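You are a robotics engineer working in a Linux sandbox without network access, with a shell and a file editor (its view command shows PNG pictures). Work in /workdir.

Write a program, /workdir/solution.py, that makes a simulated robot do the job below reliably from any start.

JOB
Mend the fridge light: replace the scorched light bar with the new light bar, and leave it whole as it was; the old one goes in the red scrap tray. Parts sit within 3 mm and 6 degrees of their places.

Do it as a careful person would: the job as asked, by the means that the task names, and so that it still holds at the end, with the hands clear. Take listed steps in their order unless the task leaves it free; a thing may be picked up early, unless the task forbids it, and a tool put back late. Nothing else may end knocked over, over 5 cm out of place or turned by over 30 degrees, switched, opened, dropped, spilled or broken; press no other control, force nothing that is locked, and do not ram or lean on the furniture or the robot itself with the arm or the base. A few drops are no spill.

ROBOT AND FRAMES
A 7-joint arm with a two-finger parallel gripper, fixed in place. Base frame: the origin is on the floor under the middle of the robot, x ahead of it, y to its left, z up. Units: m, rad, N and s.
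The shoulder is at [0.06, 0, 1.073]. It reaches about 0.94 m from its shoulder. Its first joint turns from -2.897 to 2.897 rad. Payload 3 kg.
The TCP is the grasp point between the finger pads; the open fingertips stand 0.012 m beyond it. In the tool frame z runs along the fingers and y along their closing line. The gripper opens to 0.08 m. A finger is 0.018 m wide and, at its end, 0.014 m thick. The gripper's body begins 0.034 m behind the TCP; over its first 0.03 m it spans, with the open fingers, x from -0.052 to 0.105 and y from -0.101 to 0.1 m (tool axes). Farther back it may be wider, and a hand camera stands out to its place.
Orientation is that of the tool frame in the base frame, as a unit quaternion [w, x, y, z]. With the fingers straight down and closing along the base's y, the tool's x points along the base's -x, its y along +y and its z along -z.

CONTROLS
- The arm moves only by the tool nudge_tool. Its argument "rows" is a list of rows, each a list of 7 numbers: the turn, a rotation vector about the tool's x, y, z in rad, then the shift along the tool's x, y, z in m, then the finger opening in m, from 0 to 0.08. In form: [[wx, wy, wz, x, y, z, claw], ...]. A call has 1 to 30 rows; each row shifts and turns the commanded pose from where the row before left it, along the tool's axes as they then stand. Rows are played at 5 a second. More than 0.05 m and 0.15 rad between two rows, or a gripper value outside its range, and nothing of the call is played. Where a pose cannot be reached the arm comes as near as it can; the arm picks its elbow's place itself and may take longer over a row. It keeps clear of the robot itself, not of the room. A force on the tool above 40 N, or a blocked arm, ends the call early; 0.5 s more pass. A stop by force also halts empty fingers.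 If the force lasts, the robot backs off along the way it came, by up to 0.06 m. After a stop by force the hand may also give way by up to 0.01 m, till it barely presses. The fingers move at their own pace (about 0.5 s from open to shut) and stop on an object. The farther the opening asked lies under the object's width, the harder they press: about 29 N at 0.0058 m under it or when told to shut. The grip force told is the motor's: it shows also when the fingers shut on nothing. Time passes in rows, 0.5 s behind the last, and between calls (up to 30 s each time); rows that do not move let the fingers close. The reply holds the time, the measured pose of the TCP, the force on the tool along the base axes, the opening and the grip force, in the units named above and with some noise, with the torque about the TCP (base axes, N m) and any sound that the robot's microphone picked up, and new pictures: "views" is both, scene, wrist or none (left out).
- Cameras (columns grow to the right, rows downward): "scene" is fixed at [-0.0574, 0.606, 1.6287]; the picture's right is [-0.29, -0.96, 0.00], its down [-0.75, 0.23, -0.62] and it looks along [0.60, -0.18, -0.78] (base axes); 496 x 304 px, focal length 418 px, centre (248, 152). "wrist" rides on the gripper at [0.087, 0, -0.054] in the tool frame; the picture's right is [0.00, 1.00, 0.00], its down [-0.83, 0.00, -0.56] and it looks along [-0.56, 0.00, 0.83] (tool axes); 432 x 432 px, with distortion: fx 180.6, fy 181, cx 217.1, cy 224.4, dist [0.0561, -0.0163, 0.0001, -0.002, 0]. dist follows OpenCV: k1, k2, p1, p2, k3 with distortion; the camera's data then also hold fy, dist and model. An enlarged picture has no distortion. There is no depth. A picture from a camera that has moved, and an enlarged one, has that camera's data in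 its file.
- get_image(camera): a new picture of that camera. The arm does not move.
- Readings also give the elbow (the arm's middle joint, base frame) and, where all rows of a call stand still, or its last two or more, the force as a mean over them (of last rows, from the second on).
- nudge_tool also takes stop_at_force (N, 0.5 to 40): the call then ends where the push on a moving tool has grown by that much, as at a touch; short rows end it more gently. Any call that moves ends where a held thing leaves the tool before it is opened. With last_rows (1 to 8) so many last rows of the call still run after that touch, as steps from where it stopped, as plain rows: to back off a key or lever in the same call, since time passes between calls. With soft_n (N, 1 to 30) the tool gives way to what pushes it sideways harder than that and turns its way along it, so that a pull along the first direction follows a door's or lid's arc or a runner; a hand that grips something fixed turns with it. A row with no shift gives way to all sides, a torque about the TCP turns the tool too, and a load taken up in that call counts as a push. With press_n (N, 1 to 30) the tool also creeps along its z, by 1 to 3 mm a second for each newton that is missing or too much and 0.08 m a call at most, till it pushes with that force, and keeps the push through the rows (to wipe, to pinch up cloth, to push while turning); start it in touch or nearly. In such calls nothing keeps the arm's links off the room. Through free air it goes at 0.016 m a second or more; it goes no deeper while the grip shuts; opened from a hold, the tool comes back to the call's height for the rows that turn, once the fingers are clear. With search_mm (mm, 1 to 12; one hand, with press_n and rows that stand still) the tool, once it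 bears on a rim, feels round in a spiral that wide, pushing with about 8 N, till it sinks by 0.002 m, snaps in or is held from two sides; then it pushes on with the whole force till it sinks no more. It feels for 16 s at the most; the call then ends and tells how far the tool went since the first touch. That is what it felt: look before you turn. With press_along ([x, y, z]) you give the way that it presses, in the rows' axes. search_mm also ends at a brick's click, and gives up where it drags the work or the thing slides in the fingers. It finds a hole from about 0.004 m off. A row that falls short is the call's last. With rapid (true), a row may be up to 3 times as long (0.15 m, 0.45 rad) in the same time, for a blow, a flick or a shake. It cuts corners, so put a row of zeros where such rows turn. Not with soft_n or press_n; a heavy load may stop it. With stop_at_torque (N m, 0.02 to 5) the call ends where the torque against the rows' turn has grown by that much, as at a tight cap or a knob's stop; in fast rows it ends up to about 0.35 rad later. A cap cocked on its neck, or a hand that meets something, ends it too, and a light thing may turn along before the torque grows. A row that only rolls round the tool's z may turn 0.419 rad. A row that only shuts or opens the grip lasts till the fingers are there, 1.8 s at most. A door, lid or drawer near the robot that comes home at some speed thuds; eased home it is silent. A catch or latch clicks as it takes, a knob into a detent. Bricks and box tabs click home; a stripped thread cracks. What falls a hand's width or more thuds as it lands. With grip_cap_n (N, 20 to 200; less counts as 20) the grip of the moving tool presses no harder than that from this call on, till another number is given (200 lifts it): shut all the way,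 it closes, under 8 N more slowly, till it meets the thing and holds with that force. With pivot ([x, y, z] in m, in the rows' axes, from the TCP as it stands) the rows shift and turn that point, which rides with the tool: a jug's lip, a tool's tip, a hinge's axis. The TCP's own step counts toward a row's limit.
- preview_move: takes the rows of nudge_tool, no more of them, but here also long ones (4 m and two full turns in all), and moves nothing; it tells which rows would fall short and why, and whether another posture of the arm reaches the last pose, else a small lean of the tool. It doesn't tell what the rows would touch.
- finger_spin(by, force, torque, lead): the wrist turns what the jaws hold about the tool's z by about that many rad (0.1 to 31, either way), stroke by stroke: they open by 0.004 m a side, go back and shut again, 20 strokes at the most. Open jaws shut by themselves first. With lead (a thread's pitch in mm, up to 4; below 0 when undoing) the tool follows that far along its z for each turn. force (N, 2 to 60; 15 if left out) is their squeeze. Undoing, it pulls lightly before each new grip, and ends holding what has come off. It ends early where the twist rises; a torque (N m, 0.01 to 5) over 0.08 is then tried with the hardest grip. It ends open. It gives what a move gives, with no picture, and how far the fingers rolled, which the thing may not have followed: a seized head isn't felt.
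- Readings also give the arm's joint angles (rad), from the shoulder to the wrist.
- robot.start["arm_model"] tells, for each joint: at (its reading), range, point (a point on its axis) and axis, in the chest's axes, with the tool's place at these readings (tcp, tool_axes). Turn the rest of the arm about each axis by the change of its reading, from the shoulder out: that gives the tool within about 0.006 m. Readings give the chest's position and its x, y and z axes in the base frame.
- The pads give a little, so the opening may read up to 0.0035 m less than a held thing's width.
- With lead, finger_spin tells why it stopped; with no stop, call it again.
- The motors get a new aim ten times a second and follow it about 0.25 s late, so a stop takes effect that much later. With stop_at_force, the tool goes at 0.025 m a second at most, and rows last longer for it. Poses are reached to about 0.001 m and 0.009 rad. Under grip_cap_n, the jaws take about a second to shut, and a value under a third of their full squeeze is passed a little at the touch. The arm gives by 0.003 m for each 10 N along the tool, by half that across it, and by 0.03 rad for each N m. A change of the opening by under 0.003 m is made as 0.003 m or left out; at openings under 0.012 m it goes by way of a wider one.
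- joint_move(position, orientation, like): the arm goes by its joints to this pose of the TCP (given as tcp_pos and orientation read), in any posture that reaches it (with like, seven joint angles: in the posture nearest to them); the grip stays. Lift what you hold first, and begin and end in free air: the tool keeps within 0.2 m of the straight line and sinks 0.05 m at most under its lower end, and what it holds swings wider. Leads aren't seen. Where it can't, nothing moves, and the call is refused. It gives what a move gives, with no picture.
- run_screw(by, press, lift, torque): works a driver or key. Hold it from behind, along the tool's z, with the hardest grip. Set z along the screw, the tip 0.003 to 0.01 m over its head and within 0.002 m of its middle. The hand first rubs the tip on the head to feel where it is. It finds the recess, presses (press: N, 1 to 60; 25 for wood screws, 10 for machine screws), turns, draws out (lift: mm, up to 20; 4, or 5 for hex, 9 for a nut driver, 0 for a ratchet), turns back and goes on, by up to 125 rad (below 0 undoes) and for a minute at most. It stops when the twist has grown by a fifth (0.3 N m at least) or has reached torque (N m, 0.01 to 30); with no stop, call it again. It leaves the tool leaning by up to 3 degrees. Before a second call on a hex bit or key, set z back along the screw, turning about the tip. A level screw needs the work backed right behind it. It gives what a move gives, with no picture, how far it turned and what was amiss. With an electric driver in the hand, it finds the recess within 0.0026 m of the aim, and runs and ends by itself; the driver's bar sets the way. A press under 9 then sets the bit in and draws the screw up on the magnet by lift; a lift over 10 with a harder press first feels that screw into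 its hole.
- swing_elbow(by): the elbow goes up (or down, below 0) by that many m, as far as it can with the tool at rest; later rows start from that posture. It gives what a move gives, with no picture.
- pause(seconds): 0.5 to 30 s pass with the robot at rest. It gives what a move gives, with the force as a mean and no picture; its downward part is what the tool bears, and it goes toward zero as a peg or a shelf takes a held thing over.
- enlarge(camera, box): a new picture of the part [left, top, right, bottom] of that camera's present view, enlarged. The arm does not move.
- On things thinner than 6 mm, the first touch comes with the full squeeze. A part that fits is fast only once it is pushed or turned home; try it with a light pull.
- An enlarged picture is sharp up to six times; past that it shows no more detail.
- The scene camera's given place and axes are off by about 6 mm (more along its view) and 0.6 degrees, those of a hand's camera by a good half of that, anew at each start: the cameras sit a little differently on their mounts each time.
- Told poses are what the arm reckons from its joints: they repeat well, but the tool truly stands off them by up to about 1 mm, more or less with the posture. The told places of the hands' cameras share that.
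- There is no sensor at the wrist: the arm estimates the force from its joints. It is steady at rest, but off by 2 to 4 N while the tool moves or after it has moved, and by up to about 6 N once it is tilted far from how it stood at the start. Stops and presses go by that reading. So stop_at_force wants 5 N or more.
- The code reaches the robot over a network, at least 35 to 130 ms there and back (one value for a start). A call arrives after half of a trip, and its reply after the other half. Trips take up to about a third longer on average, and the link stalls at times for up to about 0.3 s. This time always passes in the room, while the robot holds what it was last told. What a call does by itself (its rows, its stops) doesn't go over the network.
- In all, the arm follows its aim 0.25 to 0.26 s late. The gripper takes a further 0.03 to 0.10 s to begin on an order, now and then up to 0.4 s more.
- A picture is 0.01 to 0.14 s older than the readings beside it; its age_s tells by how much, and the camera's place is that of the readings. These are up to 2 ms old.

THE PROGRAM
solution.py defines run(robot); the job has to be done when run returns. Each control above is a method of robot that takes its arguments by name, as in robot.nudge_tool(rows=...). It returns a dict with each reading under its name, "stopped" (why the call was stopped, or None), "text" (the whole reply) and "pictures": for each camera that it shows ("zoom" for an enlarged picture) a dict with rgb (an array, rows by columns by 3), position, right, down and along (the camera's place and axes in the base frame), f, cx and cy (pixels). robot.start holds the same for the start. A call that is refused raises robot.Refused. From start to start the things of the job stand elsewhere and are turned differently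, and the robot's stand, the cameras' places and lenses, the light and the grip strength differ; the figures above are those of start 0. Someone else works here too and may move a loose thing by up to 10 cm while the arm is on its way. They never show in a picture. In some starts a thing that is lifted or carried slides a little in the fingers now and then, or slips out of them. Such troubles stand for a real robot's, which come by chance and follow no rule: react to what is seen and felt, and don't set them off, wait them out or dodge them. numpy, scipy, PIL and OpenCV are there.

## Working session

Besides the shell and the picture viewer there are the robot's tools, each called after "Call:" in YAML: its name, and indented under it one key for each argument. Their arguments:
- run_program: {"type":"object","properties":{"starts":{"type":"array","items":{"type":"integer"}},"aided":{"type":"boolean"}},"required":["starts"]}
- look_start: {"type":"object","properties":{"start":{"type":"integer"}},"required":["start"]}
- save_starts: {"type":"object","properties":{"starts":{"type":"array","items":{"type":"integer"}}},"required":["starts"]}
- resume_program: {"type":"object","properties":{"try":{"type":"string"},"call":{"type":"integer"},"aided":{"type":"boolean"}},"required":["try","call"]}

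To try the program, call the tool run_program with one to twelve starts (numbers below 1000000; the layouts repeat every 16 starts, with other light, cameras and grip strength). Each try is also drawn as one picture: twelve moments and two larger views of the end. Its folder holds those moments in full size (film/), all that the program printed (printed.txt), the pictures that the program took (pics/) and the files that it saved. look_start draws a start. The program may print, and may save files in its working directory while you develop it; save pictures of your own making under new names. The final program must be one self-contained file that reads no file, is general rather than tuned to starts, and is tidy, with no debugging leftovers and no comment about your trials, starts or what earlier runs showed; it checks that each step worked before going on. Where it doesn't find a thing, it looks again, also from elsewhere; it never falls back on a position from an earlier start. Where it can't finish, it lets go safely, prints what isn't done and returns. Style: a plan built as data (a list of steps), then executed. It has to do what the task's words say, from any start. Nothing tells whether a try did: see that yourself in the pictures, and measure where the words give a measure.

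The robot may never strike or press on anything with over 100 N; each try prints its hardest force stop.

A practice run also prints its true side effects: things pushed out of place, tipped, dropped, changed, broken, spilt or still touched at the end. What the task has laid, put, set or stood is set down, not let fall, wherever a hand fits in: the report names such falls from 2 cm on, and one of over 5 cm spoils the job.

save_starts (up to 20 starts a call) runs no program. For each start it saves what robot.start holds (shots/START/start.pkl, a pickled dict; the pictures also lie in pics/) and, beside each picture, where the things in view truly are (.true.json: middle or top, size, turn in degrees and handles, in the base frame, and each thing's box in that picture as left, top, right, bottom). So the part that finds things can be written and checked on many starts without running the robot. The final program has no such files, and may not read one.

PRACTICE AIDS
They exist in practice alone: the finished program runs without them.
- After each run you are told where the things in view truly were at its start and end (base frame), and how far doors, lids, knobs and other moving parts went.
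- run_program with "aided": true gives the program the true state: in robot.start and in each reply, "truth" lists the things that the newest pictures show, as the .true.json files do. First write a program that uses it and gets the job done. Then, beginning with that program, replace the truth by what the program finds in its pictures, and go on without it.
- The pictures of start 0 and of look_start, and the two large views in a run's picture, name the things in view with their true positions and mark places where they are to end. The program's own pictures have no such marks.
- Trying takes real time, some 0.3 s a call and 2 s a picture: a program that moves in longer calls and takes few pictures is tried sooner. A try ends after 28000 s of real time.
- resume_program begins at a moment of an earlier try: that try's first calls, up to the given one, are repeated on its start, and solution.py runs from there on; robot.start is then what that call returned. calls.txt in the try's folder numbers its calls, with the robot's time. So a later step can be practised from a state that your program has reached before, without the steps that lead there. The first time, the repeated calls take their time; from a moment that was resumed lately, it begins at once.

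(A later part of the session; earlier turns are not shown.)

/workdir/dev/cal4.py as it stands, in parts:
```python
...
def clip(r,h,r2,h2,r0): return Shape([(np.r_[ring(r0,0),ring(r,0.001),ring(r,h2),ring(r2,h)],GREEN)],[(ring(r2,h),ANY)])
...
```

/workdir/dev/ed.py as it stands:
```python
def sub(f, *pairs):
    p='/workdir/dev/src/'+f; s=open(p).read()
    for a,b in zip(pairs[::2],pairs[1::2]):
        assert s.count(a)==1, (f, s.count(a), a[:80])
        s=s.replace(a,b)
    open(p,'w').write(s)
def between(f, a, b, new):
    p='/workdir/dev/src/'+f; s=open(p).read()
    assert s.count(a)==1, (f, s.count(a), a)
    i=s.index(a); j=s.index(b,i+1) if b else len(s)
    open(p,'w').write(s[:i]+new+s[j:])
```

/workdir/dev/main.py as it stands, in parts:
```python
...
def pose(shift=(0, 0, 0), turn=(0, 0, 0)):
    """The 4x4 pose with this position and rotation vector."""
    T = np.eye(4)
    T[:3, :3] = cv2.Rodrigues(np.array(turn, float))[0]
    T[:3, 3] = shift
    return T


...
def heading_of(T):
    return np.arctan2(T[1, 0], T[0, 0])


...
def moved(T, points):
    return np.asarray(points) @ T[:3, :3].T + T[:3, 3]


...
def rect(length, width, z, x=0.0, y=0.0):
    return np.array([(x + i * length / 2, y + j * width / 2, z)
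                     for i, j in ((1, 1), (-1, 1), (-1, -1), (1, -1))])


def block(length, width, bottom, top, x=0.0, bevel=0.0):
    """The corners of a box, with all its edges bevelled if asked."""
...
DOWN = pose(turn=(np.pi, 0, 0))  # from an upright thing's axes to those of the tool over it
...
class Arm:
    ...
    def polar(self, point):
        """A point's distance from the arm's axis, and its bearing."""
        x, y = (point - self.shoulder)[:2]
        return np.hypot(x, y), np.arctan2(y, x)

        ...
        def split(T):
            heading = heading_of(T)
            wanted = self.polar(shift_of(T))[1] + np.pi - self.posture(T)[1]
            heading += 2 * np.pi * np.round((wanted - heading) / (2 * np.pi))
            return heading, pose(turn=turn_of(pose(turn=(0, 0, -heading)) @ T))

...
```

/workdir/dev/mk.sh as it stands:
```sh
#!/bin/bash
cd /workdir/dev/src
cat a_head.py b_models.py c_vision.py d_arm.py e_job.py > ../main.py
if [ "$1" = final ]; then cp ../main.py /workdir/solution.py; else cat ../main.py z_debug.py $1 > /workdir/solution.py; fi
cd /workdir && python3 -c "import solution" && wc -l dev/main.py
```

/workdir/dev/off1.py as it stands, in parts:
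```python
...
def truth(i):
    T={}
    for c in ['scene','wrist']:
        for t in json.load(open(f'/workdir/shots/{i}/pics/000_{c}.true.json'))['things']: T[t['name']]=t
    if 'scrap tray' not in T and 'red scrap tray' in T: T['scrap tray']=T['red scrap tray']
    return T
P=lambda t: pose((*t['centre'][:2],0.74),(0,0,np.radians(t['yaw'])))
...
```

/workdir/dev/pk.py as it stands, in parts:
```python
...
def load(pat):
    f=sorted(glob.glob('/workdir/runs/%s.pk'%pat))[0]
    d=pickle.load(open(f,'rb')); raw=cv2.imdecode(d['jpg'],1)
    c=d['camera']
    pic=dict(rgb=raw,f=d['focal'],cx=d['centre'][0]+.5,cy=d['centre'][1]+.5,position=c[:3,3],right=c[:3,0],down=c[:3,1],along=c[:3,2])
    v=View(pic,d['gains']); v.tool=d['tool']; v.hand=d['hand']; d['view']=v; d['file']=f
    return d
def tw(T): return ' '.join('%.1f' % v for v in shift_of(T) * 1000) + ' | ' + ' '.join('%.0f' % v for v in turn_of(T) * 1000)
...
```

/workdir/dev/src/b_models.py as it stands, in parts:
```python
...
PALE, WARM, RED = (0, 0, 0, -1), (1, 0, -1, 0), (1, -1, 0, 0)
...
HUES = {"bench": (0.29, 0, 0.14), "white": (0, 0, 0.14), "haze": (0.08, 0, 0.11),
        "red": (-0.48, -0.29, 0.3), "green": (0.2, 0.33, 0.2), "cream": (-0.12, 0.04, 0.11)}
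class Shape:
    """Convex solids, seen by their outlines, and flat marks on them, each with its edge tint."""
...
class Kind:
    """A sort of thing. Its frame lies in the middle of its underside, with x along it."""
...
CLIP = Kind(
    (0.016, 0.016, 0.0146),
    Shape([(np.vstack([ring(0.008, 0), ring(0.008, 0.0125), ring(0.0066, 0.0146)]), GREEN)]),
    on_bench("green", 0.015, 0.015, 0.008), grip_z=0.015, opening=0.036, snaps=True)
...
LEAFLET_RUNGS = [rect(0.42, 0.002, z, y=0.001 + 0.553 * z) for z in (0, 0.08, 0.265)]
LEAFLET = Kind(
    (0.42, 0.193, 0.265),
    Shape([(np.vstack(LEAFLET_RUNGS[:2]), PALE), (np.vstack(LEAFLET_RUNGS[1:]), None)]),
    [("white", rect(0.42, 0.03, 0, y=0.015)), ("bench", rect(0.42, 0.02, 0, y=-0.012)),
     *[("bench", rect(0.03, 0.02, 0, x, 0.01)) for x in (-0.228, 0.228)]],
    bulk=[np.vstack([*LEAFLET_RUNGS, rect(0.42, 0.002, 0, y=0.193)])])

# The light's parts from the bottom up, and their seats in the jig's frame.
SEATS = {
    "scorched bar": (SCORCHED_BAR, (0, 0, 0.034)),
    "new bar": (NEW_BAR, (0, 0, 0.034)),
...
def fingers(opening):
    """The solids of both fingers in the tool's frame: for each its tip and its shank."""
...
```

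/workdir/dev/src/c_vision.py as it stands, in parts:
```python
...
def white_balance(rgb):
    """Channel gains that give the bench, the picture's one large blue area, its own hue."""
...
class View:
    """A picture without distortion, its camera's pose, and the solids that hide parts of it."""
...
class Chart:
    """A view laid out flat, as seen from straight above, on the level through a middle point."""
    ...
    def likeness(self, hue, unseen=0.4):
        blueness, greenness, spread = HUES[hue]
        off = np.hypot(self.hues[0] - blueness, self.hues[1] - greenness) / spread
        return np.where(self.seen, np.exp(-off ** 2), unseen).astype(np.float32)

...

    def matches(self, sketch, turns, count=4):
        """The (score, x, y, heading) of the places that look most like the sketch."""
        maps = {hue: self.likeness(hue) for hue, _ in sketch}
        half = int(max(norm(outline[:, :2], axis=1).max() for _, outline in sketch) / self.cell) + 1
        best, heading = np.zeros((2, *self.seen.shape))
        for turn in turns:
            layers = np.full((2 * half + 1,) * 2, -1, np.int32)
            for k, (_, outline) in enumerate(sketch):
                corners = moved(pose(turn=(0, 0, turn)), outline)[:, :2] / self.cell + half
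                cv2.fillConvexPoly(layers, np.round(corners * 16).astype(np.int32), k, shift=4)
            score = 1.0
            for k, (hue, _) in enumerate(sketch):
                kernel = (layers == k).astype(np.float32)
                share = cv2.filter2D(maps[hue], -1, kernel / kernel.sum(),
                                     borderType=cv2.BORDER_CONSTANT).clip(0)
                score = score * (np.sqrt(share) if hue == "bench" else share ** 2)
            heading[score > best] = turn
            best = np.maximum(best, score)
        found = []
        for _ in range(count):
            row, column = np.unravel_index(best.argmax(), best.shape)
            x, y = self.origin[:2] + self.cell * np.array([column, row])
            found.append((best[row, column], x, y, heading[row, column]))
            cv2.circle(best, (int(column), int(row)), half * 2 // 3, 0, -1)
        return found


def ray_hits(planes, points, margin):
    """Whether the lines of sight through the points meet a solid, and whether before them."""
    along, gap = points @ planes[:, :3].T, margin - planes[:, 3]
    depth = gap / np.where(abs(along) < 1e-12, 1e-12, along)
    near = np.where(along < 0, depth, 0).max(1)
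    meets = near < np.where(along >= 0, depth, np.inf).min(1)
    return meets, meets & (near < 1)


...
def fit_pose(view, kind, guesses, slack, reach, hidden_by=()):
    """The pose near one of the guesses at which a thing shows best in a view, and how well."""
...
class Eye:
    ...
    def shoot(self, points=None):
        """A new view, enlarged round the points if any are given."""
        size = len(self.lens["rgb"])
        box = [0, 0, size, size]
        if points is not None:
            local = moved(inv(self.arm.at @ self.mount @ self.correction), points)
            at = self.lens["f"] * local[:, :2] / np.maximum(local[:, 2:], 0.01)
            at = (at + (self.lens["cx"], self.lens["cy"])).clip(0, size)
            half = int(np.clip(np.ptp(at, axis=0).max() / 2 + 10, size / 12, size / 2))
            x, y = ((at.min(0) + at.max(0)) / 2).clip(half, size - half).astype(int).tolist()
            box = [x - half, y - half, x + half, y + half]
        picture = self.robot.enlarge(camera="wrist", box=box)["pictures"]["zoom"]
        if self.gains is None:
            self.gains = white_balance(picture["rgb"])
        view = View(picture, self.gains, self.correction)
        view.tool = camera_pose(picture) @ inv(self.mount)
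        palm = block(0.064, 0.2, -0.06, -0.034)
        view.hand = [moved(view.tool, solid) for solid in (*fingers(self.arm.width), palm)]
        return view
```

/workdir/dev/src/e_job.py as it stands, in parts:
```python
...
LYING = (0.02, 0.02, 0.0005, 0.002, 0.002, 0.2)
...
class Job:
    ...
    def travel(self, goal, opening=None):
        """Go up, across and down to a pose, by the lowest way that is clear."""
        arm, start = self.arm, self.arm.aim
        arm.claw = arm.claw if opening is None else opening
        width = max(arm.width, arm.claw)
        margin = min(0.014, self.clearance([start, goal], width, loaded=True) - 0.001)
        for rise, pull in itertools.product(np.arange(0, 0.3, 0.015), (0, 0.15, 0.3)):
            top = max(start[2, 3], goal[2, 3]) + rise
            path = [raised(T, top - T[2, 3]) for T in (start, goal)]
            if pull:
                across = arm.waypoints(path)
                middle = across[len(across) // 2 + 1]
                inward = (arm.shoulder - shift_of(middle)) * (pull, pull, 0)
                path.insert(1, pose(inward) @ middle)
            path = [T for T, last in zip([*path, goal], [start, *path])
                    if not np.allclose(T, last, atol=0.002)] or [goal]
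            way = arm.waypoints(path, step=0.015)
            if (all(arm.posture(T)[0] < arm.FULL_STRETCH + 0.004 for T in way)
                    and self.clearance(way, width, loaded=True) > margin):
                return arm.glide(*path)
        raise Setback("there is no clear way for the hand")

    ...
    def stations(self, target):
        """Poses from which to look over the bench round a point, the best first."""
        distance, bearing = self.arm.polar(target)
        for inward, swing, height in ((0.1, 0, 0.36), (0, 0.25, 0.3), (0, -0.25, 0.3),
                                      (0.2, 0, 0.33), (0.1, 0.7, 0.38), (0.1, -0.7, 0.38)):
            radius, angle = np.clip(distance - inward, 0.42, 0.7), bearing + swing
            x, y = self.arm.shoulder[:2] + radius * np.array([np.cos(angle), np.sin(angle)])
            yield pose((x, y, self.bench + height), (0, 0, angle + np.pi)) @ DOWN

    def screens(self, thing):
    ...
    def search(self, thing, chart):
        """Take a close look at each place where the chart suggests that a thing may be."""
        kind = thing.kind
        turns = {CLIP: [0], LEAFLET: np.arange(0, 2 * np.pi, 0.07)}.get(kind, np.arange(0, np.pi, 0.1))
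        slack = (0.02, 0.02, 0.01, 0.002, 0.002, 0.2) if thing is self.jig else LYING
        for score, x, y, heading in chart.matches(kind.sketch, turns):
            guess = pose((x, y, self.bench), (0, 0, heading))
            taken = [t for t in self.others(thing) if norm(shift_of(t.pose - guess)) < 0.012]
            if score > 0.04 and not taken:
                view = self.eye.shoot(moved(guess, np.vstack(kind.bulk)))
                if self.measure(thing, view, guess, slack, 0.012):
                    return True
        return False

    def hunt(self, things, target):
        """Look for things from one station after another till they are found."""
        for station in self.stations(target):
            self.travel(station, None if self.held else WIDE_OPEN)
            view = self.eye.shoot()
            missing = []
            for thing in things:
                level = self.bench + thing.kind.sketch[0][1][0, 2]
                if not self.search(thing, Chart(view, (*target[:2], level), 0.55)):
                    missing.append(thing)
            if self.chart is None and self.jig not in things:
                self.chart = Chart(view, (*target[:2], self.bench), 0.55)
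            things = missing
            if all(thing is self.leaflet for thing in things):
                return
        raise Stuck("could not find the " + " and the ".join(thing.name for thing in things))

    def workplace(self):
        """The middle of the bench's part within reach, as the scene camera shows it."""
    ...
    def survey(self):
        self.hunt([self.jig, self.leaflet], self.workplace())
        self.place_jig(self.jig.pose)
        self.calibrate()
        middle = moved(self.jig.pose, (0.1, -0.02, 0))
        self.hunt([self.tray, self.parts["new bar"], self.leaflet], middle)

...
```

View /workdir/pics/m1.png

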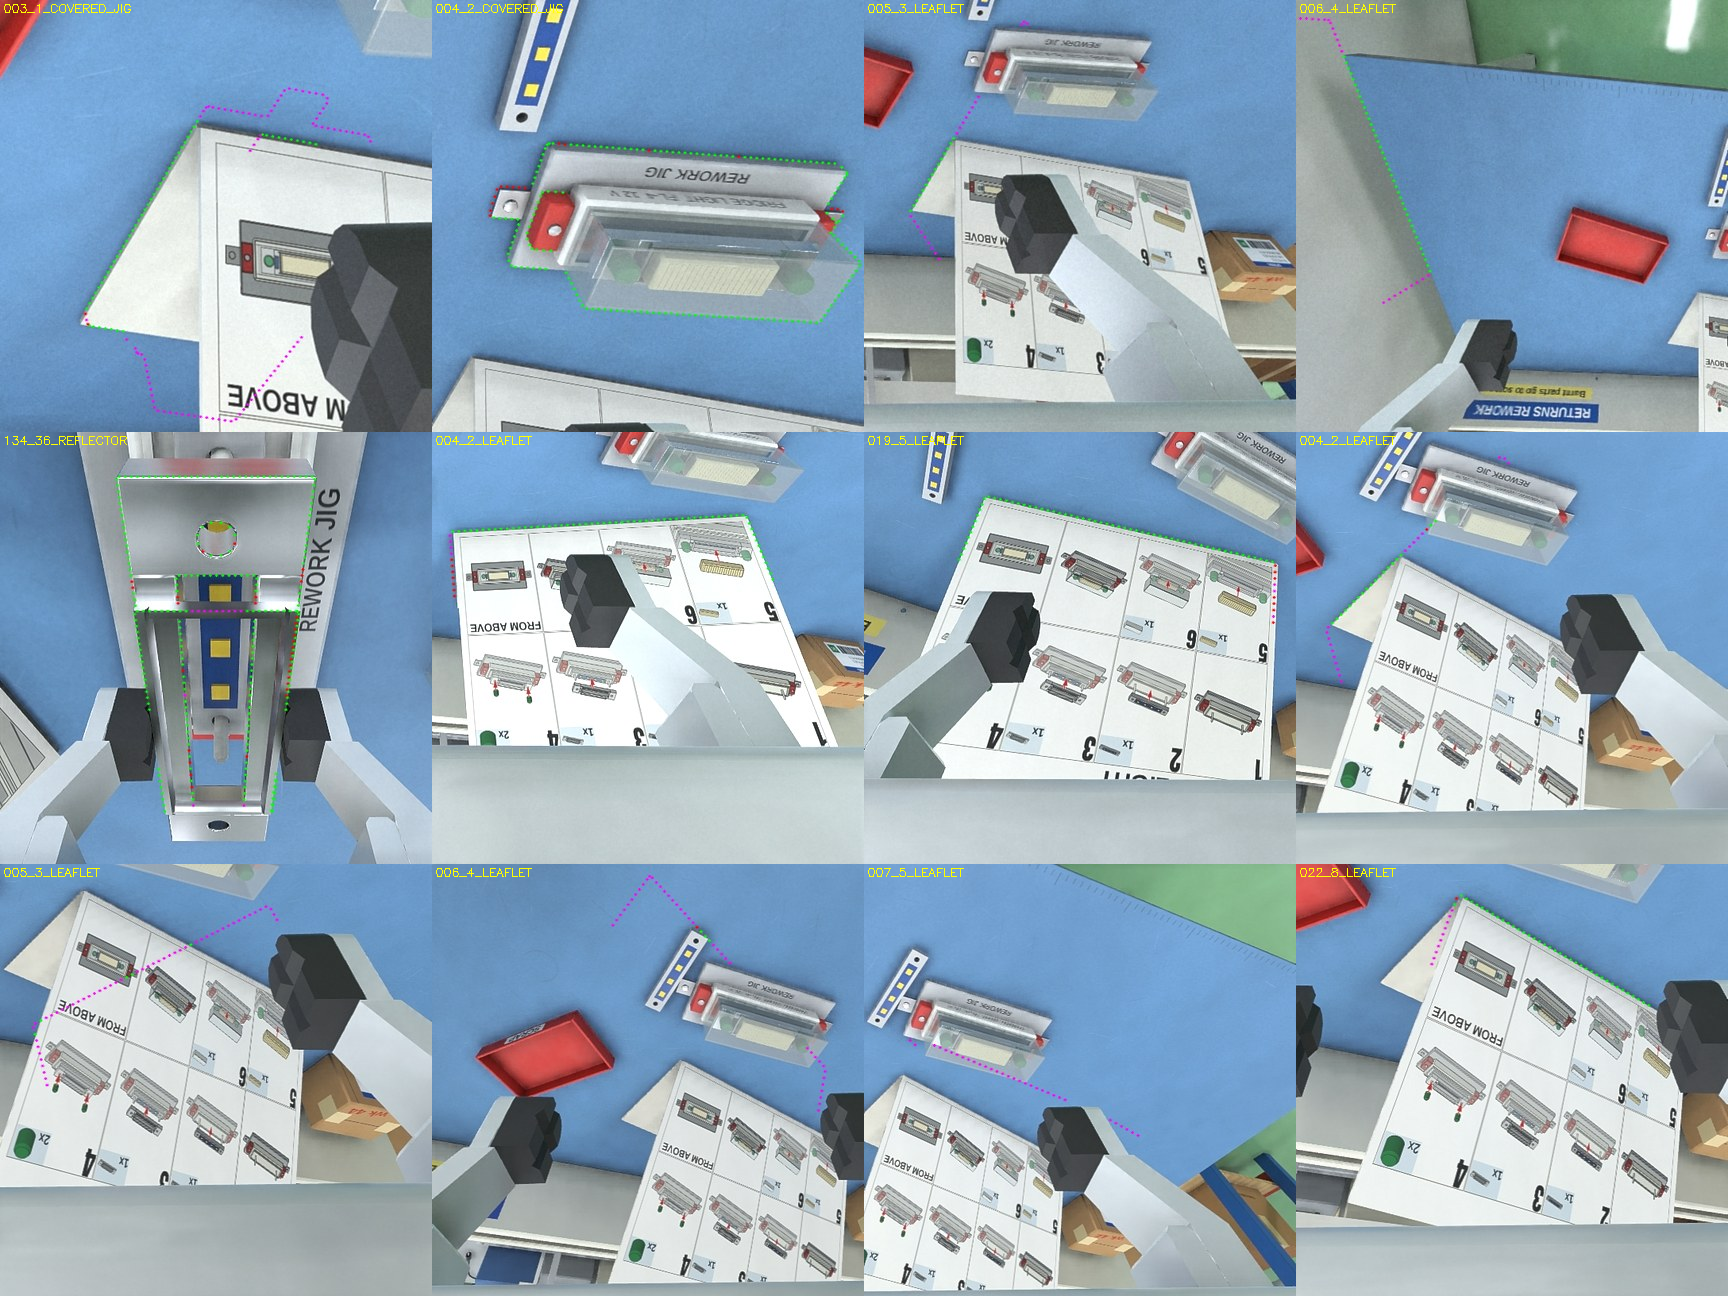

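```bash
cd /workdir && python3 - <<'E'
import sys; sys.path.insert(0,'dev')
from pk import *
for p in ['011_start3/fit/004_2*','011_start3/fit/019_5*','011_start1/fit/022_8*','011_start0/fit/*LEAF*']:
    d=load(p); v=d['view']
    for col in (60,216,380):
        g=v.rgb[:,col-3:col+4].mean(1); s=norm(g[2:]-g[:-2],axis=1); r=[k for k in range(250,428) if s[k]>25][-1]+1
        ray=(inv(v.tool)@v.camera)[:3,:3]@np.r_[(np.array([col,r])-v.centre)/v.focal,1]; o=(inv(v.tool)@v.camera)[:3,3]
        q=o+ray*(-0.034-o[2])/ray[2]; print(r,q.round(4),end=' | ')
    print()
d=load('011_start1/fit/022_8*'); v=d['view']
for px in [(5,106),(60,130),(92,32)]:
    ray=v.camera[:3,:3]@np.r_[(np.array(px)-v.centre)/v.focal,1]; o=v.camera[:3,3]; q=o+ray*(.741-o[2])/ray[2]; print(moved(inv(d['T']),q).round(3))
d=load('011_start1/fit/005_3*'); v=d['view']; T=load('011_start1/fit/022_8*')['T']
for px in [(5,106),(45,127),(84,28)]:
    ray=v.camera[:3,:3]@np.r_[(np.array(px)-v.centre)/v.focal,1]; o=v.camera[:3,3]; q=o+ray*(.741-o[2])/ray[2]; print(moved(inv(T),q).round(3))
E
cat dev/off1.py | head -40
```

```text
314 [ 0.0301  0.0086 -0.034 ] | 315 [ 0.0297  0.0273 -0.034 ] | 315 [ 0.0297  0.047  -0.034 ] | 
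346 [ 0.0126 -0.0422 -0.034 ] | 348 [ 0.012  -0.0158 -0.034 ] | 348 [ 0.0122  0.0119 -0.034 ] | 
363 [ 0.0108 -0.0191 -0.034 ] | 362 [ 0.0105  0.0019 -0.034 ] | 360 [ 0.0105  0.0241 -0.034 ] | 
379 [ 0.0151  0.0151 -0.034 ] | 394 [ 0.009  0.038 -0.034] | 320 [ 0.0336  0.0469 -0.034 ] | 
[0.301 0.238 0.   ]
[0.217 0.237 0.   ]
[0.274 0.054 0.   ]
[0.197 0.198 0.   ]
[0.123 0.205 0.   ]
[0.199 0.005 0.   ]
import sys,pickle,json,time; sys.path.insert(0,'/workdir/dev')
from main import *
np.set_printoptions(precision=3,suppress=True,linewidth=200)
class R:
    def __init__(s,i): s.start=pickle.load(open(f'/workdir/shots/{i}/start.pkl','rb'))
def truth(i):
    T={}
    for c in ['scene','wrist']:
        for t in json.load(open(f'/workdir/shots/{i}/pics/000_{c}.true.json'))['things']: T[t['name']]=t
    if 'scrap tray' not in T and 'red scrap tray' in T: T['scrap tray']=T['red scrap tray']
    return T
P=lambda t: pose((*t['centre'][:2],0.74),(0,0,np.radians(t['yaw'])))
if __name__=='__main__':
  for i in range(0):
    j=Job(R(i)); T=truth(i); w=j.workplace()
    print(i,np.array(j.arm.polar(w)),np.array(j.arm.polar(np.array(T['light cover']['centre']))))
  for i in (0,1,2,4,6,7,8,9):
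    d=pickle.load(open(f'/workdir/runs/006_start{i}/over.pkl','rb')); a=dict(d['pic']); T=truth(i); T.update({t['name']:t for t in d['truth']})
    K=np.array([[a['f'],0,a['cx']-.5],[0,a['fy'],a['cy']-.5],[0,0,1]]); K2=K.copy(); K2[1,1]=a['f']
    a['rgb']=cv2.undistort(a['rgb'],K,a['dist'],None,K2)
    g=white_balance(a['rgb']); v=View(a,g); tool=pose(d['p'],Rotation.from_matrix(d['R']).as_rotvec())
    v.hand=[moved(tool,s) for s in (*fingers(0.08),block(0.064,0.2,-0.06,-0.034))]
    print(i,g)
    for kind,n in ((JIG,'light cover'),(TRAY,'scrap tray'),(NEW_BAR,'new light bar'),(LEAFLET,'leaflet')):
        t0=time.time()
        if n not in T: continue
        c=Chart(v,(*T['light cover']['centre'][:2],0.74+kind.sketch[0][1][0,2]),0.55)
        m=c.matches(kind.sketch,np.arange(0,2*np.pi,0.07) if kind is LEAFLET else np.arange(0,np.pi,0.1))
        G=P(T[n])@pose((0,-0.0965 if kind is LEAFLET else 0,0)); E=inv(G)@pose((*m[0][1:3],0.74),(0,0,m[0][3]))
        F,sup=fit_pose(v,kind,pose((*m[0][1:3],0.74),(0,0,m[0][3])),LYING,0.012); E2=inv(G)@F
        print('  ',n,np.array([x[0] for x in m]),'err',shift_of(E)[:2],round((heading_of(E)+1.57)%np.pi-1.57,2),'fit',round(sup,2),shift_of(E2)[:2],round((heading_of(E2)+1.57)%np.pi-1.57,2),'%.1fs'%(time.time()-t0))
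```

```bash
cd /workdir && python3 - <<'E'
import sys; sys.path.insert(0,'dev')
from pk import *
for p in ['011_start3/fit/004_2*','011_start3/fit/019_5*','011_start1/fit/022_8*','011_start1/fit/004_2*','011_start1/fit/006_4*','011_start9/fit/005_3*']:
    d=load(p); v=d['view']; C=inv(v.tool)@v.camera
    g=v.rgb[:,206:226].mean(1); s=norm(g[2:]-g[:-2],axis=1); r=[k for k in range(250,428) if s[k]>25][-1]+1
    print(d['file'][-30:],r,round(v.focal),v.centre.round(),tw(C),np.arctan((r-v.centre[1])/v.focal).round(3))
E
grep pic runs/011_start3/log.txt | head -12 | cut -c1-40
```

```text
11_start3/fit/004_2_LEAFLET.pk 315 400 [-11.  15.] 86.4 -0.0 -53.3 | -469 -467 1519 0.644
11_start3/fit/019_5_LEAFLET.pk 348 392 [315.  54.] 90.8 1.3 -60.4 | -470 -477 1521 0.642
11_start1/fit/022_8_LEAFLET.pk 362 449 [189. -10.] 86.3 -1.6 -56.1 | -471 -461 1528 0.693
11_start1/fit/004_2_LEAFLET.pk 379 398 [111.  50.] 86.3 -0.4 -53.5 | -469 -468 1518 0.691
11_start1/fit/006_4_LEAFLET.pk 420 348 [255. 130.] 86.3 -0.4 -53.5 | -469 -468 1518 0.695
11_start9/fit/005_3_LEAFLET.pk 402 392 [-20.  42.] 86.5 0.4 -53.6 | -466 -467 1521 0.743
  #2 pic [0, 0, 432, 432] ('new light ba
  #3 pic [281, 164, 393, 276] ('new ligh
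  #4 pic [222, 218, 424, 420] ('new ligh
  #5 pic [285, 167, 399, 281] ('new ligh
  #7 pic [61, 5, 367, 311] ('new light b
  #9 pic [64, 4, 370, 310] ('new light b
  #11 pic [75, 28, 359, 312] ('new light
  #16 pic [0, 0, 432, 432] ('new light b
  #17 pic [50, 59, 178, 187] ('new light
  #18 pic [71, 175, 143, 247] ('new ligh
  #19 pic [67, 200, 271, 404] ('new ligh
  #21 pic [100, 74, 332, 306] ('new ligh
```

```bash
cd /workdir && PYTHONPATH=dev python3 - <<'E'
from ed import *
sub('c_vision.py','block(0.064, 0.2, -0.06, -0.034)','block(0.026, 0.2, -0.06, -0.034)')
between('c_vision.py','    def matches(self','def ray_hits','''    def matches(self, sketch, turns, count=4):
        """The (score, x, y, heading) of the places that look most like the sketch."""
        maps = {hue: self.likeness(hue) for hue, _ in sketch}
        half = int(max(norm(outline[:, :2], axis=1).max() for _, outline in sketch) / self.cell) + 1
        peaks = []
        for turn in turns:
            layers = np.full((2 * half + 1,) * 2, -1, np.int32)
            for k, (_, outline) in enumerate(sketch):
                corners = moved(pose(turn=(0, 0, turn)), outline)[:, :2] / self.cell + half
                cv2.fillConvexPoly(layers, np.round(corners * 16).astype(np.int32), k, shift=4)
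            score = 1.0
            for k, (hue, _) in enumerate(sketch):
                kernel = (layers == k).astype(np.float32)
                share = cv2.filter2D(maps[hue], -1, kernel / kernel.sum(),
                                     borderType=cv2.BORDER_CONSTANT).clip(0)
                score = score * (np.sqrt(share) if hue == "bench" else share ** 2)
            for _ in range(count):
                _, best, _, cell = cv2.minMaxLoc(score)
                peaks.append((best, *(self.origin[:2] + self.cell * np.array(cell)), turn))
                cv2.circle(score, cell, half * 2 // 3, 0, -1)
        found = []
        for score, x, y, turn in sorted(peaks, reverse=True):
            if all(np.hypot(x - u, y - v) > 0.6 * half * self.cell or abs(np.sin(turn - other)) > 0.5
                   for _, u, v, other in found):
                found.append((score, x, y, turn))
        return found[:count]


''')
between('b_models.py','LEAFLET = Kind(','# The light\'s parts','''LEAFLET = Kind(
    (0.42, 0.2, 0.265),
    Shape([(np.vstack(LEAFLET_RUNGS[:2]), PALE), (np.vstack(LEAFLET_RUNGS[1:]), None),
           (block(0.42, 0.19, 0, 0.002) + (0, 0.105, 0), PALE)]),
    [("white", rect(0.4, 0.03, 0, y=0.025)), ("white", rect(0.3, 0.08, 0, y=0.09)),
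     ("bench", rect(0.42, 0.02, 0, y=-0.018)),
     *[("bench", rect(0.03, 0.03, 0, x, 0.015)) for x in (-0.235, 0.235)]],
    bulk=[np.vstack([*LEAFLET_RUNGS, rect(0.42, 0.002, 0, y=0.2)])])

''')
E
dev/mk.sh; cat > dev/off2.py <<'E'
import sys; sys.path.insert(0,'dev')
from pk import *
from off1 import truth,P
import json,time
def wide(run,n):
    j=json.load(open(f'{run}/pics/{n:03d}_zoom.json')); j['rgb']=cv2.imread(f'{run}/pics/{n:03d}_zoom.png')[:,:,::-1]
    return j
def views():
    for i in (0,1,2,4,6,7,8,9):
        d=pickle.load(open(f'/workdir/runs/006_start{i}/over.pkl','rb')); a=dict(d['pic'])
        K=np.array([[a['f'],0,a['cx']-.5],[0,a['fy'],a['cy']-.5],[0,0,1]]); K2=K.copy(); K2[1,1]=a['f']
        a['rgb']=cv2.undistort(a['rgb'],K,a['dist'],None,K2); yield i,a
    for run in sorted(glob.glob('runs/01*')):
        import re
        for n in re.findall(r'#(\d+) pic \[0, 0, 432, 432\]',open(run+'/log.txt').read())[:2]:
            yield int(run.split('start')[1])%16,wide(run,int(n))
MOUNT=pose((0.087,0,-0.054),Rotation.from_matrix(np.array([[0,1,0],[-.83,0,-.56],[-.56,0,.83]]).T).as_rotvec())
if __name__=='__main__':
  for i,a in views():
    T=truth(i); v=View(a,white_balance(a['rgb'])); tool=v.camera@inv(MOUNT)
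    v.hand=[moved(tool,s) for s in (*fingers(0.08),block(0.026,0.2,-0.06,-0.034))]
    c=Chart(v,(*T['light cover']['centre'][:2],0.74),0.55,0.005); t0=time.time()
    m=c.matches(LEAFLET.sketch,np.arange(0,2*np.pi,0.07)); out=[]
    for s,x,y,h in m:
        F,sup=fit_pose(v,LEAFLET,pose((x,y,.74),(0,0,h)),LYING,0.02)
        E=inv(P(T['leaflet'])@pose((0,-0.0965,0)))@F if 'leaflet' in T else F
        out.append('%.2f %.2f (%.0f %.0f %.2f)'%(s,sup,E[0,3]*1e3,E[1,3]*1e3,heading_of(E)))
    print(i,' | '.join(out),'%.1fs'%(time.time()-t0))
E
python3 dev/off2.py
```

```text
1062 dev/main.py
0 0.27 0.13 (621 859 -1.83) | 0.26 0.08 (680 723 0.07) | 0.24 0.34 (797 733 0.87) | 0.22 0.09 (757 820 1.69) 1.3s
1 0.38 0.09 (389 962 -1.59) | 0.32 0.35 (546 915 1.02) | 0.27 0.12 (552 986 1.75) | 0.19 0.33 (417 742 0.50) 1.3s
2 0.27 0.95 (251 943 -0.93) | 0.14 0.47 (350 812 -0.92) | 0.10 0.15 (408 958 0.35) | 0.10 0.12 (393 1021 2.46) 1.3s
4 0.27 0.97 (380 849 -0.50) | 0.26 0.12 (502 832 0.23) | 0.26 0.06 (445 934 -1.20) | 0.26 0.32 (644 873 0.99) 1.2s
6 0.36 0.95 (364 866 -0.63) | 0.27 0.09 (345 990 -1.29) | 0.26 0.12 (460 865 -0.13) | 0.23 0.28 (623 851 0.88) 1.2s
7 0.39 0.27 (457 914 1.08) | 0.34 0.10 (262 924 -1.24) | 0.24 0.22 (432 918 0.64) | 0.22 0.03 (451 926 1.64) 1.2s
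8 0.41 0.89 (214 767 -0.54) | 0.41 0.57 (513 826 0.98) | 0.36 0.12 (395 776 0.05) | 0.30 0.09 (274 856 -1.23) 1.2s
9 0.28 0.12 (424 962 -1.45) | 0.23 0.22 (594 919 1.03) | 0.23 0.22 (566 1004 2.21) | 0.20 0.16 (426 932 -0.33) 1.3s
5 0.41 0.97 (344 851 -0.63) | 0.25 0.43 (624 959 -0.80) | 0.21 0.19 (459 946 -1.64) | 0.17 0.14 (462 841 0.05) 1.4sTraceback (most recent call last):
  File "/workdir/dev/off2.py", line 19, in <module>
    for i,a in views():
               ~~~~~^^
  File "/workdir/dev/off2.py", line 16, in views
    yield int(run.split('start')[1])%16,wide(run,int(n))
                                        ~~~~^^^^^^^^^^^^
  File "/workdir/dev/off2.py", line 6, in wide
    j=json.load(open(f'{run}/pics/{n:03d}_zoom.json')); j['rgb']=cv2.imread(f'{run}/pics/{n:03d}_zoom.png')[:,:,::-1]
                ~~~~^^^^^^^^^^^^^^^^^^^^^^^^^^^^^^^^^
FileNotFoundError: [Errno 2] No such file or directory: 'runs/010_start5/pics/005_zoom.json'
```

```bash
cd /workdir && cat > dev/t1.py <<'E'
import sys; sys.path.insert(0,'dev')
from off2 import *
import os,re
HUES['clear']=HUES['bench']
def views2():
    for i,a in views():
        yield i,a
SK=[("white", rect(0.4, 0.03, 0, y=0.022)),("clear", rect(0.4, 0.02, 0, y=-0.016)),*[("bench", rect(0.03, 0.03, 0, x, 0.0)) for x in (-0.235, 0.235)]]
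for i,a in views():
    T=truth(i); v=View(a,white_balance(a['rgb'])); tool=v.camera@inv(MOUNT)
    v.hand=[moved(tool,s) for s in (*fingers(0.08),block(0.026,0.2,-0.06,-0.034))]
    J=T['light cover']['centre']; b=np.arctan2(J[1],J[0]-.06)
    c=Chart(v,(*J[:2],0.74),0.55,0.005); t0=time.time()
    m=c.matches(SK,b-np.pi/2+np.arange(-1,1,0.05)); out=[]
    for s,x,y,h in m:
        F,sup=fit_pose(v,LEAFLET,pose((x,y,.74),(0,0,h)),LYING,0.02)
        E=F
        out.append('%.2f %.2f (%.0f %.0f %.2f)'%(s,sup,E[0,3]*1e3,E[1,3]*1e3,heading_of(E)-b+np.pi/2))
    print(i,' | '.join(out),'%.1fs'%(time.time()-t0))
E
sed -i "s|            yield int(run.split('start')\[1\])%16,wide(run,int(n))|            if glob.glob(f'{run}/pics/{int(n):03d}_zoom.json'): yield int(run.split('start')[1])%16,wide(run,int(n))|" dev/off2.py; python3 dev/t1.py; ls runs/011_start0/pics | head -20 | tr '\n' ' '
```

```text
0 0.38 0.81 (527 750 -0.04) | 0.22 0.26 (351 805 -1.05) | 0.17 0.35 (352 621 -0.27) | 0.16 0.04 (664 687 0.34) 0.6s
1 0.29 0.36 (417 742 0.80) | 0.24 0.39 (282 617 -0.48) | 0.21 0.42 (232 981 -0.91) | 0.16 0.42 (553 815 0.79) 0.6s
2 0.43 0.95 (308 867 -0.50) | 0.20 0.41 (241 655 -0.36) | 0.18 0.32 (437 701 1.07) | 0.15 0.16 (392 550 0.01) 0.7s
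4 0.34 0.97 (379 849 -0.21) | 0.23 0.32 (192 709 -0.49) | 0.19 0.28 (289 595 -0.73) | 0.16 0.27 (470 709 0.92) 0.6s
6 0.29 0.62 (406 836 -0.43) | 0.24 0.29 (134 695 -0.59) | 0.19 0.54 (536 742 -0.43) | 0.16 0.26 (522 728 1.08) 0.5s
7 0.30 0.81 (192 868 -0.63) | 0.24 0.42 (17 669 -0.67) | 0.19 0.49 (338 712 0.97) | 0.17 0.65 (489 882 0.94) 0.5s
8 0.82 0.89 (214 767 -0.43) | 0.26 0.09 (31 946 -1.08) | 0.25 0.55 (363 677 -0.43) | 0.20 0.35 (110 532 -0.88) 0.5s
9 0.30 0.35 (478 769 0.95) | 0.22 0.38 (320 655 -0.46) | 0.18 0.40 (195 778 -0.46) | 0.16 0.64 (656 897 0.95) 0.5s
5 0.87 0.97 (344 851 -0.30) | 0.26 0.35 (271 550 -0.47) | 0.25 0.46 (492 744 -0.30) | 0.21 0.41 (171 653 -0.47) 0.5s
0 0.81 0.86 (526 754 -0.04) | 0.28 0.58 (671 665 -0.04) | 0.20 0.19 (358 798 -1.03) | 0.17 0.71 (373 850 -0.04) 0.5s
1 0.35 0.50 (347 877 -0.78) | 0.31 0.40 (429 750 0.79) | 0.24 0.34 (258 643 -0.48) | 0.15 0.14 (313 854 -0.27) 0.5s
3 0.92 0.90 (788 391 -0.40) | 0.27 0.52 (830 235 -0.40) | 0.22 0.45 (741 569 -0.41) | 0.21 0.32 (584 455 -0.66) 0.5s
9 0.47 1.00 (364 943 -0.61) | 0.29 0.40 (480 768 0.95) | 0.22 0.31 (320 655 -0.46) | 0.15 0.50 (260 1084 -0.61) 0.5s
000_scene.json 000_scene.png 000_wrist.json 000_wrist.png 002_zoom.json 002_zoom.png 003_zoom.json 003_zoom.png 004_zoom.json 004_zoom.png 006_zoom.json 006_zoom.png 008_zoom.json 008_zoom.png 011_zoom.json 011_zoom.png 013_zoom.json 013_zoom.png 020_zoom.json 020_zoom.png 
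```

```bash
cd /workdir && PYTHONPATH=dev python3 - <<'E'
from ed import *
sub('b_models.py','''    [("white", rect(0.4, 0.03, 0, y=0.025)), ("white", rect(0.3, 0.08, 0, y=0.09)),
     ("bench", rect(0.42, 0.02, 0, y=-0.018)),
     *[("bench", rect(0.03, 0.03, 0, x, 0.015)) for x in (-0.235, 0.235)]],
''','''    [("white", rect(0.4, 0.03, 0, y=0.022)),
     *[("bench", rect(0.1, 0.02, 0, x, -0.016)) for x in (-0.15, -0.05, 0.05, 0.15)],
     *[("bench", rect(0.03, 0.03, 0, x)) for x in (-0.235, 0.235)]],
''')
sub('e_job.py','''            yield pose((x, y, self.bench + height), (0, 0, angle + np.pi)) @ DOWN
''','''            upright = pose((x, y, self.bench + height), (0, 0, angle + np.pi))
            yield upright @ pose(turn=(0, 0.22, 0)) @ DOWN
''','''        turns = {CLIP: [0], LEAFLET: np.arange(0, 2 * np.pi, 0.07)}.get(kind, np.arange(0, np.pi, 0.1))
''','''        turns = [0] if kind is CLIP else np.arange(0, np.pi, 0.1)
''',
'''    def hunt(self, things, target):
''','''    def spot_leaflet(self, view):
        """Find the leaflet, which faces the robot from behind the work, so as to keep off it."""
        middle = moved(view.tool, (-0.1, 0, 0.4))
        chart = Chart(view, (*middle[:2], self.bench), 0.6, cell=0.005)
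        turns = self.arm.polar(middle)[1] - np.pi / 2 + np.arange(-1.2, 1.2, 0.05)
        guesses = [pose((x, y, self.bench), (0, 0, heading))
                   for _, x, y, heading in chart.matches(LEAFLET.sketch, turns)]
        found, support = fit_pose(view, LEAFLET, guesses, LYING, 0.02)
        if support > 0.7:
            self.leaflet.pose = found

    def hunt(self, things, target):
''','''            missing = []
            for thing in things:
''','''            self.spot_leaflet(view)
            missing = []
            for thing in things:
''','''            if all(thing is self.leaflet for thing in things):
''','''            if not things:
''','self.hunt([self.jig, self.leaflet], self.workplace())','self.hunt([self.jig], self.workplace())',
'[self.tray, self.parts["new bar"], self.leaflet]','[self.tray, self.parts["new bar"]]',
'''        for rise, pull in itertools.product(np.arange(0, 0.3, 0.015), (0, 0.15, 0.3)):
            top = max(start[2, 3], goal[2, 3]) + rise
''','''        low, high = sorted((start[2, 3], goal[2, 3]))
        tops = [*np.arange(high, low - 0.001, -0.03), *np.arange(high + 0.015, high + 0.3, 0.015)]
        for top, pull in itertools.product(tops, (0, 0.15, 0.3)):
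''')
E
dev/mk.sh; python3 - <<'E'
import sys; sys.path.insert(0,'dev')
from main import *
T=pose((.6,0,1),(0,0,np.pi))@pose(turn=(0,.22,0))@DOWN; print(T.round(2), moved(T,(-0.1,0,0.4)))
E
```

```text
1076 dev/main.py
[[-0.98  0.    0.22  0.6 ]
 [ 0.    1.    0.    0.  ]
 [-0.22  0.   -0.98  1.  ]
 [ 0.    0.    0.    1.  ]] [7.84881594e-01 2.63444067e-17 6.31463983e-01]
```

Call:
run_program:
  starts: [25,18,20,22,23,24,26,27]
  aided: true

```text
start 25: the program ran to its end; ended at 304 s after 229 calls; force stops 0; side effects: none; picture: runs/012_start25/film.png
truly, at the start (base frame, m): new light bar middle [0.307, 0.55, 0.746], turned -134.0 degrees; reflector middle [0.307, 0.732, 0.792], turned -45.0 degrees; diffuser middle [0.307, 0.732, 0.802], turned -45.0 degrees; push clip middle [0.268, 0.772, 0.804], turned -45.0 degrees; push clip middle [0.347, 0.692, 0.804], turned -45.0 degrees; light cover middle [0.307, 0.732, 0.795], turned -45.0 degrees; red scrap tray top [0.543, 0.554, 0.744], turned 119.0 degrees
truly, at the end (base frame, m): new light bar middle [0.308, 0.733, 0.78], turned -45.0 degrees; reflector middle [0.308, 0.733, 0.792], turned -45.0 degrees; diffuser middle [0.424, 0.53, 0.746], turned -44.0 degrees; push clip middle [0.268, 0.772, 0.804], turned -44.0 degrees; push clip middle [0.318, 0.562, 0.747], turned -42.0 degrees; light cover middle [0.202, 0.645, 0.761], turned -45.0 degrees; scorched light bar middle [0.544, 0.555, 0.75], turned -61.0 degrees; red scrap tray top [0.543, 0.554, 0.744], turned 119.0 degrees
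Stopped: gave up on the first clip: the first clip does not go into its seat.
Not done: push the first clip home; put the diffuser back; snap the cover on.
calls 229 pics 51 ['the new bar does not go into its seat', 'the new bar does not go into its seat', 'the first clip does not go into its seat', 'the first clip does not go into its seat', 'the first clip does not go into its seat', 'the first clip does not go into its seat', 'the first clip does not go into its seat', 'the first clip does not go into its seat', 'the first clip does not go into its seat', 'the first clip does not go into its seat', 'the first clip does not go into its seat', 'the first clip does not go into its seat', 'gave up on the first clip: the first clip does not go into its seat']

start 18: the program ran to its end; ended at 250 s after 188 calls; force stops 0; side effects: none; picture: runs/012_start18/film.png
truly, at the start (base frame, m): new light bar middle [0.551, 0.542, 0.746], turned 44.0 degrees; reflector middle [0.343, 0.626, 0.792], turned -45.0 degrees; diffuser middle [0.343, 0.626, 0.802], turned -45.0 degrees; push clip middle [0.383, 0.586, 0.804], turned -45.0 degrees; light cover middle [0.343, 0.626, 0.795], turned -45.0 degrees; scorched light bar middle [0.343, 0.626, 0.78], turned -45.0 degrees; red scrap tray top [0.473, 0.373, 0.744], turned -34.0 degrees; scrap tray middle [0.473, 0.373, 0.752], turned -34.0 degrees
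truly, at the end (base frame, m): new light bar middle [0.343, 0.626, 0.78], turned -45.0 degrees; reflector middle [0.343, 0.626, 0.792], turned -45.0 degrees; diffuser middle [0.175, 0.74, 0.746], turned -45.0 degrees; push clip middle [0.098, 0.715, 0.748], turned 105.0 degrees; push clip middle [0.503, 0.627, 0.747], turned -46.0 degrees; light cover middle [0.247, 0.528, 0.761], turned -45.0 degrees; scorched light bar middle [0.473, 0.373, 0.75], turned -34.0 degrees; red scrap tray top [0.473, 0.373, 0.744], turned -34.0 degrees; scrap tray middle [0.473, 0.373, 0.752], turned -34.0 degrees
Stopped: could not find the second clip.
Not done: push the second clip home; push the first clip home; put the diffuser back; snap the cover on.
calls 188 pics 63 ['the new bar does not go into its seat', 'the arm was stopped on its way', 'the second clip is not in the hand', 'could not find the second clip']

start 20: the program ran to its end; ended at 298 s after 217 calls; force stops 0; side effects: none; picture: runs/012_start20/film.png
truly, at the start (base frame, m): new light bar middle [0.63, 0.587, 0.746], turned -90.0 degrees; reflector middle [0.272, 0.697, 0.792], turned -45.0 degrees; diffuser middle [0.272, 0.697, 0.802], turned -45.0 degrees; push clip middle [0.232, 0.736, 0.804], turned -45.0 degrees; push clip middle [0.312, 0.657, 0.804], turned -45.0 degrees; light cover middle [0.272, 0.697, 0.795], turned -45.0 degrees; scorched light bar middle [0.272, 0.697, 0.78], turned -45.0 degrees; red scrap tray top [0.43, 0.522, 0.744], turned 100.0 degrees; scrap tray middle [0.43, 0.522, 0.752], turned 100.0 degrees
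truly, at the end (base frame, m): new light bar middle [0.272, 0.697, 0.78], turned -45.0 degrees; reflector middle [0.272, 0.697, 0.792], turned -45.0 degrees; diffuser middle [0.273, 0.696, 0.802], turned -45.0 degrees; push clip middle [0.232, 0.736, 0.804], turned -47.0 degrees; push clip middle [0.312, 0.657, 0.804], turned -46.0 degrees; light cover middle [0.272, 0.697, 0.795], turned -45.0 degrees; scorched light bar middle [0.43, 0.523, 0.75], turned -80.0 degrees; red scrap tray top [0.43, 0.523, 0.744], turned 100.0 degrees; scrap tray middle [0.43, 0.523, 0.752], turned 100.0 degrees
calls 217 pics 49

start 22: the program ran to its end; ended at 299 s after 213 calls; force stops 0; side effects: none; picture: runs/012_start22/film.png
truly, at the start (base frame, m): new light bar middle [0.557, 0.639, 0.746], turned 151.0 degrees; reflector middle [0.201, 0.697, 0.792], turned -45.0 degrees; diffuser middle [0.201, 0.697, 0.802], turned -45.0 degrees; push clip middle [0.162, 0.736, 0.804], turned -45.0 degrees; push clip middle [0.241, 0.657, 0.804], turned -45.0 degrees; light cover middle [0.201, 0.697, 0.795], turned -45.0 degrees; scorched light bar middle [0.201, 0.697, 0.78], turned -45.0 degrees; red scrap tray top [0.423, 0.481, 0.744], turned 20.0 degrees
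truly, at the end (base frame, m): new light bar middle [0.202, 0.696, 0.78], turned 135.0 degrees; reflector middle [0.202, 0.697, 0.792], turned -45.0 degrees; diffuser middle [0.201, 0.697, 0.802], turned -45.0 degrees; push clip middle [0.162, 0.736, 0.804], turned -44.0 degrees; push clip middle [0.241, 0.657, 0.804], turned -45.0 degrees; light cover middle [0.201, 0.697, 0.795], turned -45.0 degrees; scorched light bar middle [0.423, 0.48, 0.75], turned 20.0 degrees; red scrap tray top [0.423, 0.481, 0.744], turned 20.0 degrees; scrap tray middle [0.423, 0.481, 0.752], turned 20.0 degrees
calls 213 pics 48 ['the new bar does not go into its seat', 'the new bar does not go into its seat']

start 23: the program ran to its end; ended at 315 s after 254 calls; force stops 2, the hardest at 43 N; side effects: rw cover is still touched; picture: runs/012_start23/film.png
truly, at the start (base frame, m): new light bar middle [0.442, 0.546, 0.746], turned -31.0 degrees; reflector middle [0.131, 0.626, 0.792], turned -45.0 degrees; diffuser middle [0.131, 0.626, 0.802], turned -45.0 degrees; push clip middle [0.091, 0.665, 0.804], turned -45.0 degrees; push clip middle [0.17, 0.586, 0.804], turned -45.0 degrees; light cover middle [0.131, 0.626, 0.795], turned -45.0 degrees; scorched light bar middle [0.131, 0.626, 0.78], turned -45.0 degrees; red scrap tray top [0.276, 0.409, 0.744], turned -30.0 degrees
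truly, at the end (base frame, m): new light bar middle [0.131, 0.626, 0.78], turned -45.0 degrees; reflector middle [0.131, 0.626, 0.792], turned -45.0 degrees; diffuser middle [0.132, 0.626, 0.802], turned -45.0 degrees; push clip middle [0.091, 0.665, 0.804], turned -45.0 degrees; light cover middle [0.082, 0.482, 0.812], turned -45.0 degrees; scrap tray middle [0.276, 0.409, 0.752], turned -30.0 degrees
Stopped: gave up on the cover: the cover does not go into its seat.
Not done: snap the cover on.
Could not withdraw: something lies where the cover was to go.
calls 254 pics 57 ['the new bar does not go into its seat', 'the first clip does not go into its seat', 'the arm was stopped on its way', 'the cover does not go into its seat', 'the cover does not go into its seat', 'the cover does not go into its seat', 'the cover does not go into its seat', 'the cover does not go into its seat', 'the cover does not go into its seat', 'the cover does not go into its seat', 'the cover does not go into its seat', 'the cover does not go into its seat', 'gave up on the cover: the cover does not go into its seat', 'something lies where the cover was to go']

start 24: the program ran to its end; ended at 297 s after 213 calls; force stops 0; side effects: none; picture: runs/012_start24/film.png
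truly, at the start (base frame, m): new light bar middle [0.43, 0.579, 0.746], turned 43.0 degrees; reflector middle [0.131, 0.626, 0.792], turned -45.0 degrees; diffuser middle [0.131, 0.626, 0.802], turned -45.0 degrees; push clip middle [0.091, 0.665, 0.804], turned -45.0 degrees; push clip middle [0.17, 0.586, 0.804], turned -45.0 degrees; light cover middle [0.131, 0.626, 0.795], turned -45.0 degrees; scorched light bar middle [0.131, 0.626, 0.78], turned -45.0 degrees; red scrap tray top [0.27, 0.483, 0.744], turned -147.0 degrees; scrap tray middle [0.27, 0.483, 0.752], turned -147.0 degrees
truly, at the end (base frame, m): new light bar middle [0.131, 0.627, 0.78], turned -45.0 degrees; reflector middle [0.131, 0.627, 0.792], turned -45.0 degrees; diffuser middle [0.131, 0.627, 0.802], turned -45.0 degrees; push clip middle [0.091, 0.665, 0.804], turned -43.0 degrees; push clip middle [0.17, 0.586, 0.804], turned -43.0 degrees; light cover middle [0.131, 0.626, 0.795], turned -45.0 degrees; scorched light bar middle [0.27, 0.485, 0.75], turned 33.0 degrees; red scrap tray top [0.27, 0.483, 0.744], turned -147.0 degrees; scrap tray middle [0.27, 0.483, 0.752], turned -147.0 degrees; leaflet middle [0.27, 0.85, 0.873], turned -31.0 degrees
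calls 213 pics 48 ['the second clip does not go into its seat', 'the second clip does not go into its seat']

start 26: the program ran to its end; ended at 335 s after 223 calls; force stops 0; side effects: none; picture: runs/012_start26/film.png
truly, at the start (base frame, m): new light bar middle [0.503, 0.672, 0.746], turned -156.0 degrees; reflector middle [0.308, 0.732, 0.792], turned -45.0 degrees; diffuser middle [0.308, 0.732, 0.802], turned -45.0 degrees; push clip middle [0.268, 0.771, 0.804], turned -45.0 degrees; push clip middle [0.347, 0.692, 0.804], turned -45.0 degrees; light cover middle [0.308, 0.732, 0.795], turned -45.0 degrees; scorched light bar middle [0.308, 0.732, 0.78], turned -45.0 degrees; red scrap tray top [0.594, 0.498, 0.744], turned 40.0 degrees
truly, at the end (base frame, m): new light bar middle [0.307, 0.732, 0.78], turned 135.0 degrees; reflector middle [0.307, 0.731, 0.792], turned -45.0 degrees; diffuser middle [0.308, 0.731, 0.802], turned -45.0 degrees; push clip middle [0.268, 0.771, 0.804], turned -45.0 degrees; push clip middle [0.347, 0.692, 0.804], turned -45.0 degrees; light cover middle [0.308, 0.732, 0.795], turned -45.0 degrees; scorched light bar middle [0.594, 0.497, 0.75], turned 40.0 degrees; red scrap tray top [0.594, 0.498, 0.744], turned 40.0 degrees; leaflet middle [0.401, 0.996, 0.873], turned -35.0 degrees
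calls 223 pics 52

start 27: the program ran to its end; ended at 297 s after 208 calls; force stops 0; side effects: none; picture: runs/012_start27/film.png
truly, at the start (base frame, m): new light bar middle [0.717, 0.165, 0.746], turned -167.0 degrees; reflector middle [0.485, 0.5, 0.792], turned -90.0 degrees; diffuser middle [0.485, 0.5, 0.802], turned -90.0 degrees; push clip middle [0.485, 0.556, 0.804], turned -90.0 degrees; push clip middle [0.485, 0.444, 0.804], turned -90.0 degrees; light cover middle [0.485, 0.5, 0.795], turned -90.0 degrees; scorched light bar middle [0.485, 0.5, 0.78], turned -90.0 degrees; red scrap tray top [0.364, 0.325, 0.744], turned -75.0 degrees; scrap tray middle [0.364, 0.325, 0.752], turned -75.0 degrees
truly, at the end (base frame, m): new light bar middle [0.485, 0.5, 0.78], turned -90.0 degrees; reflector middle [0.485, 0.499, 0.792], turned -90.0 degrees; diffuser middle [0.485, 0.499, 0.802], turned -90.0 degrees; push clip middle [0.485, 0.556, 0.804], turned -91.0 degrees; push clip middle [0.485, 0.444, 0.804], turned -94.0 degrees; light cover middle [0.485, 0.5, 0.795], turned -90.0 degrees; scorched light bar middle [0.364, 0.325, 0.75], turned -75.0 degrees; red scrap tray top [0.364, 0.325, 0.744], turned -75.0 degrees; scrap tray middle [0.364, 0.325, 0.752], turned -75.0 degrees; leaflet middle [0.727, 0.506, 0.873], turned -91.0 degrees
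calls 208 pics 47 ['the first clip does not go into its seat']
```

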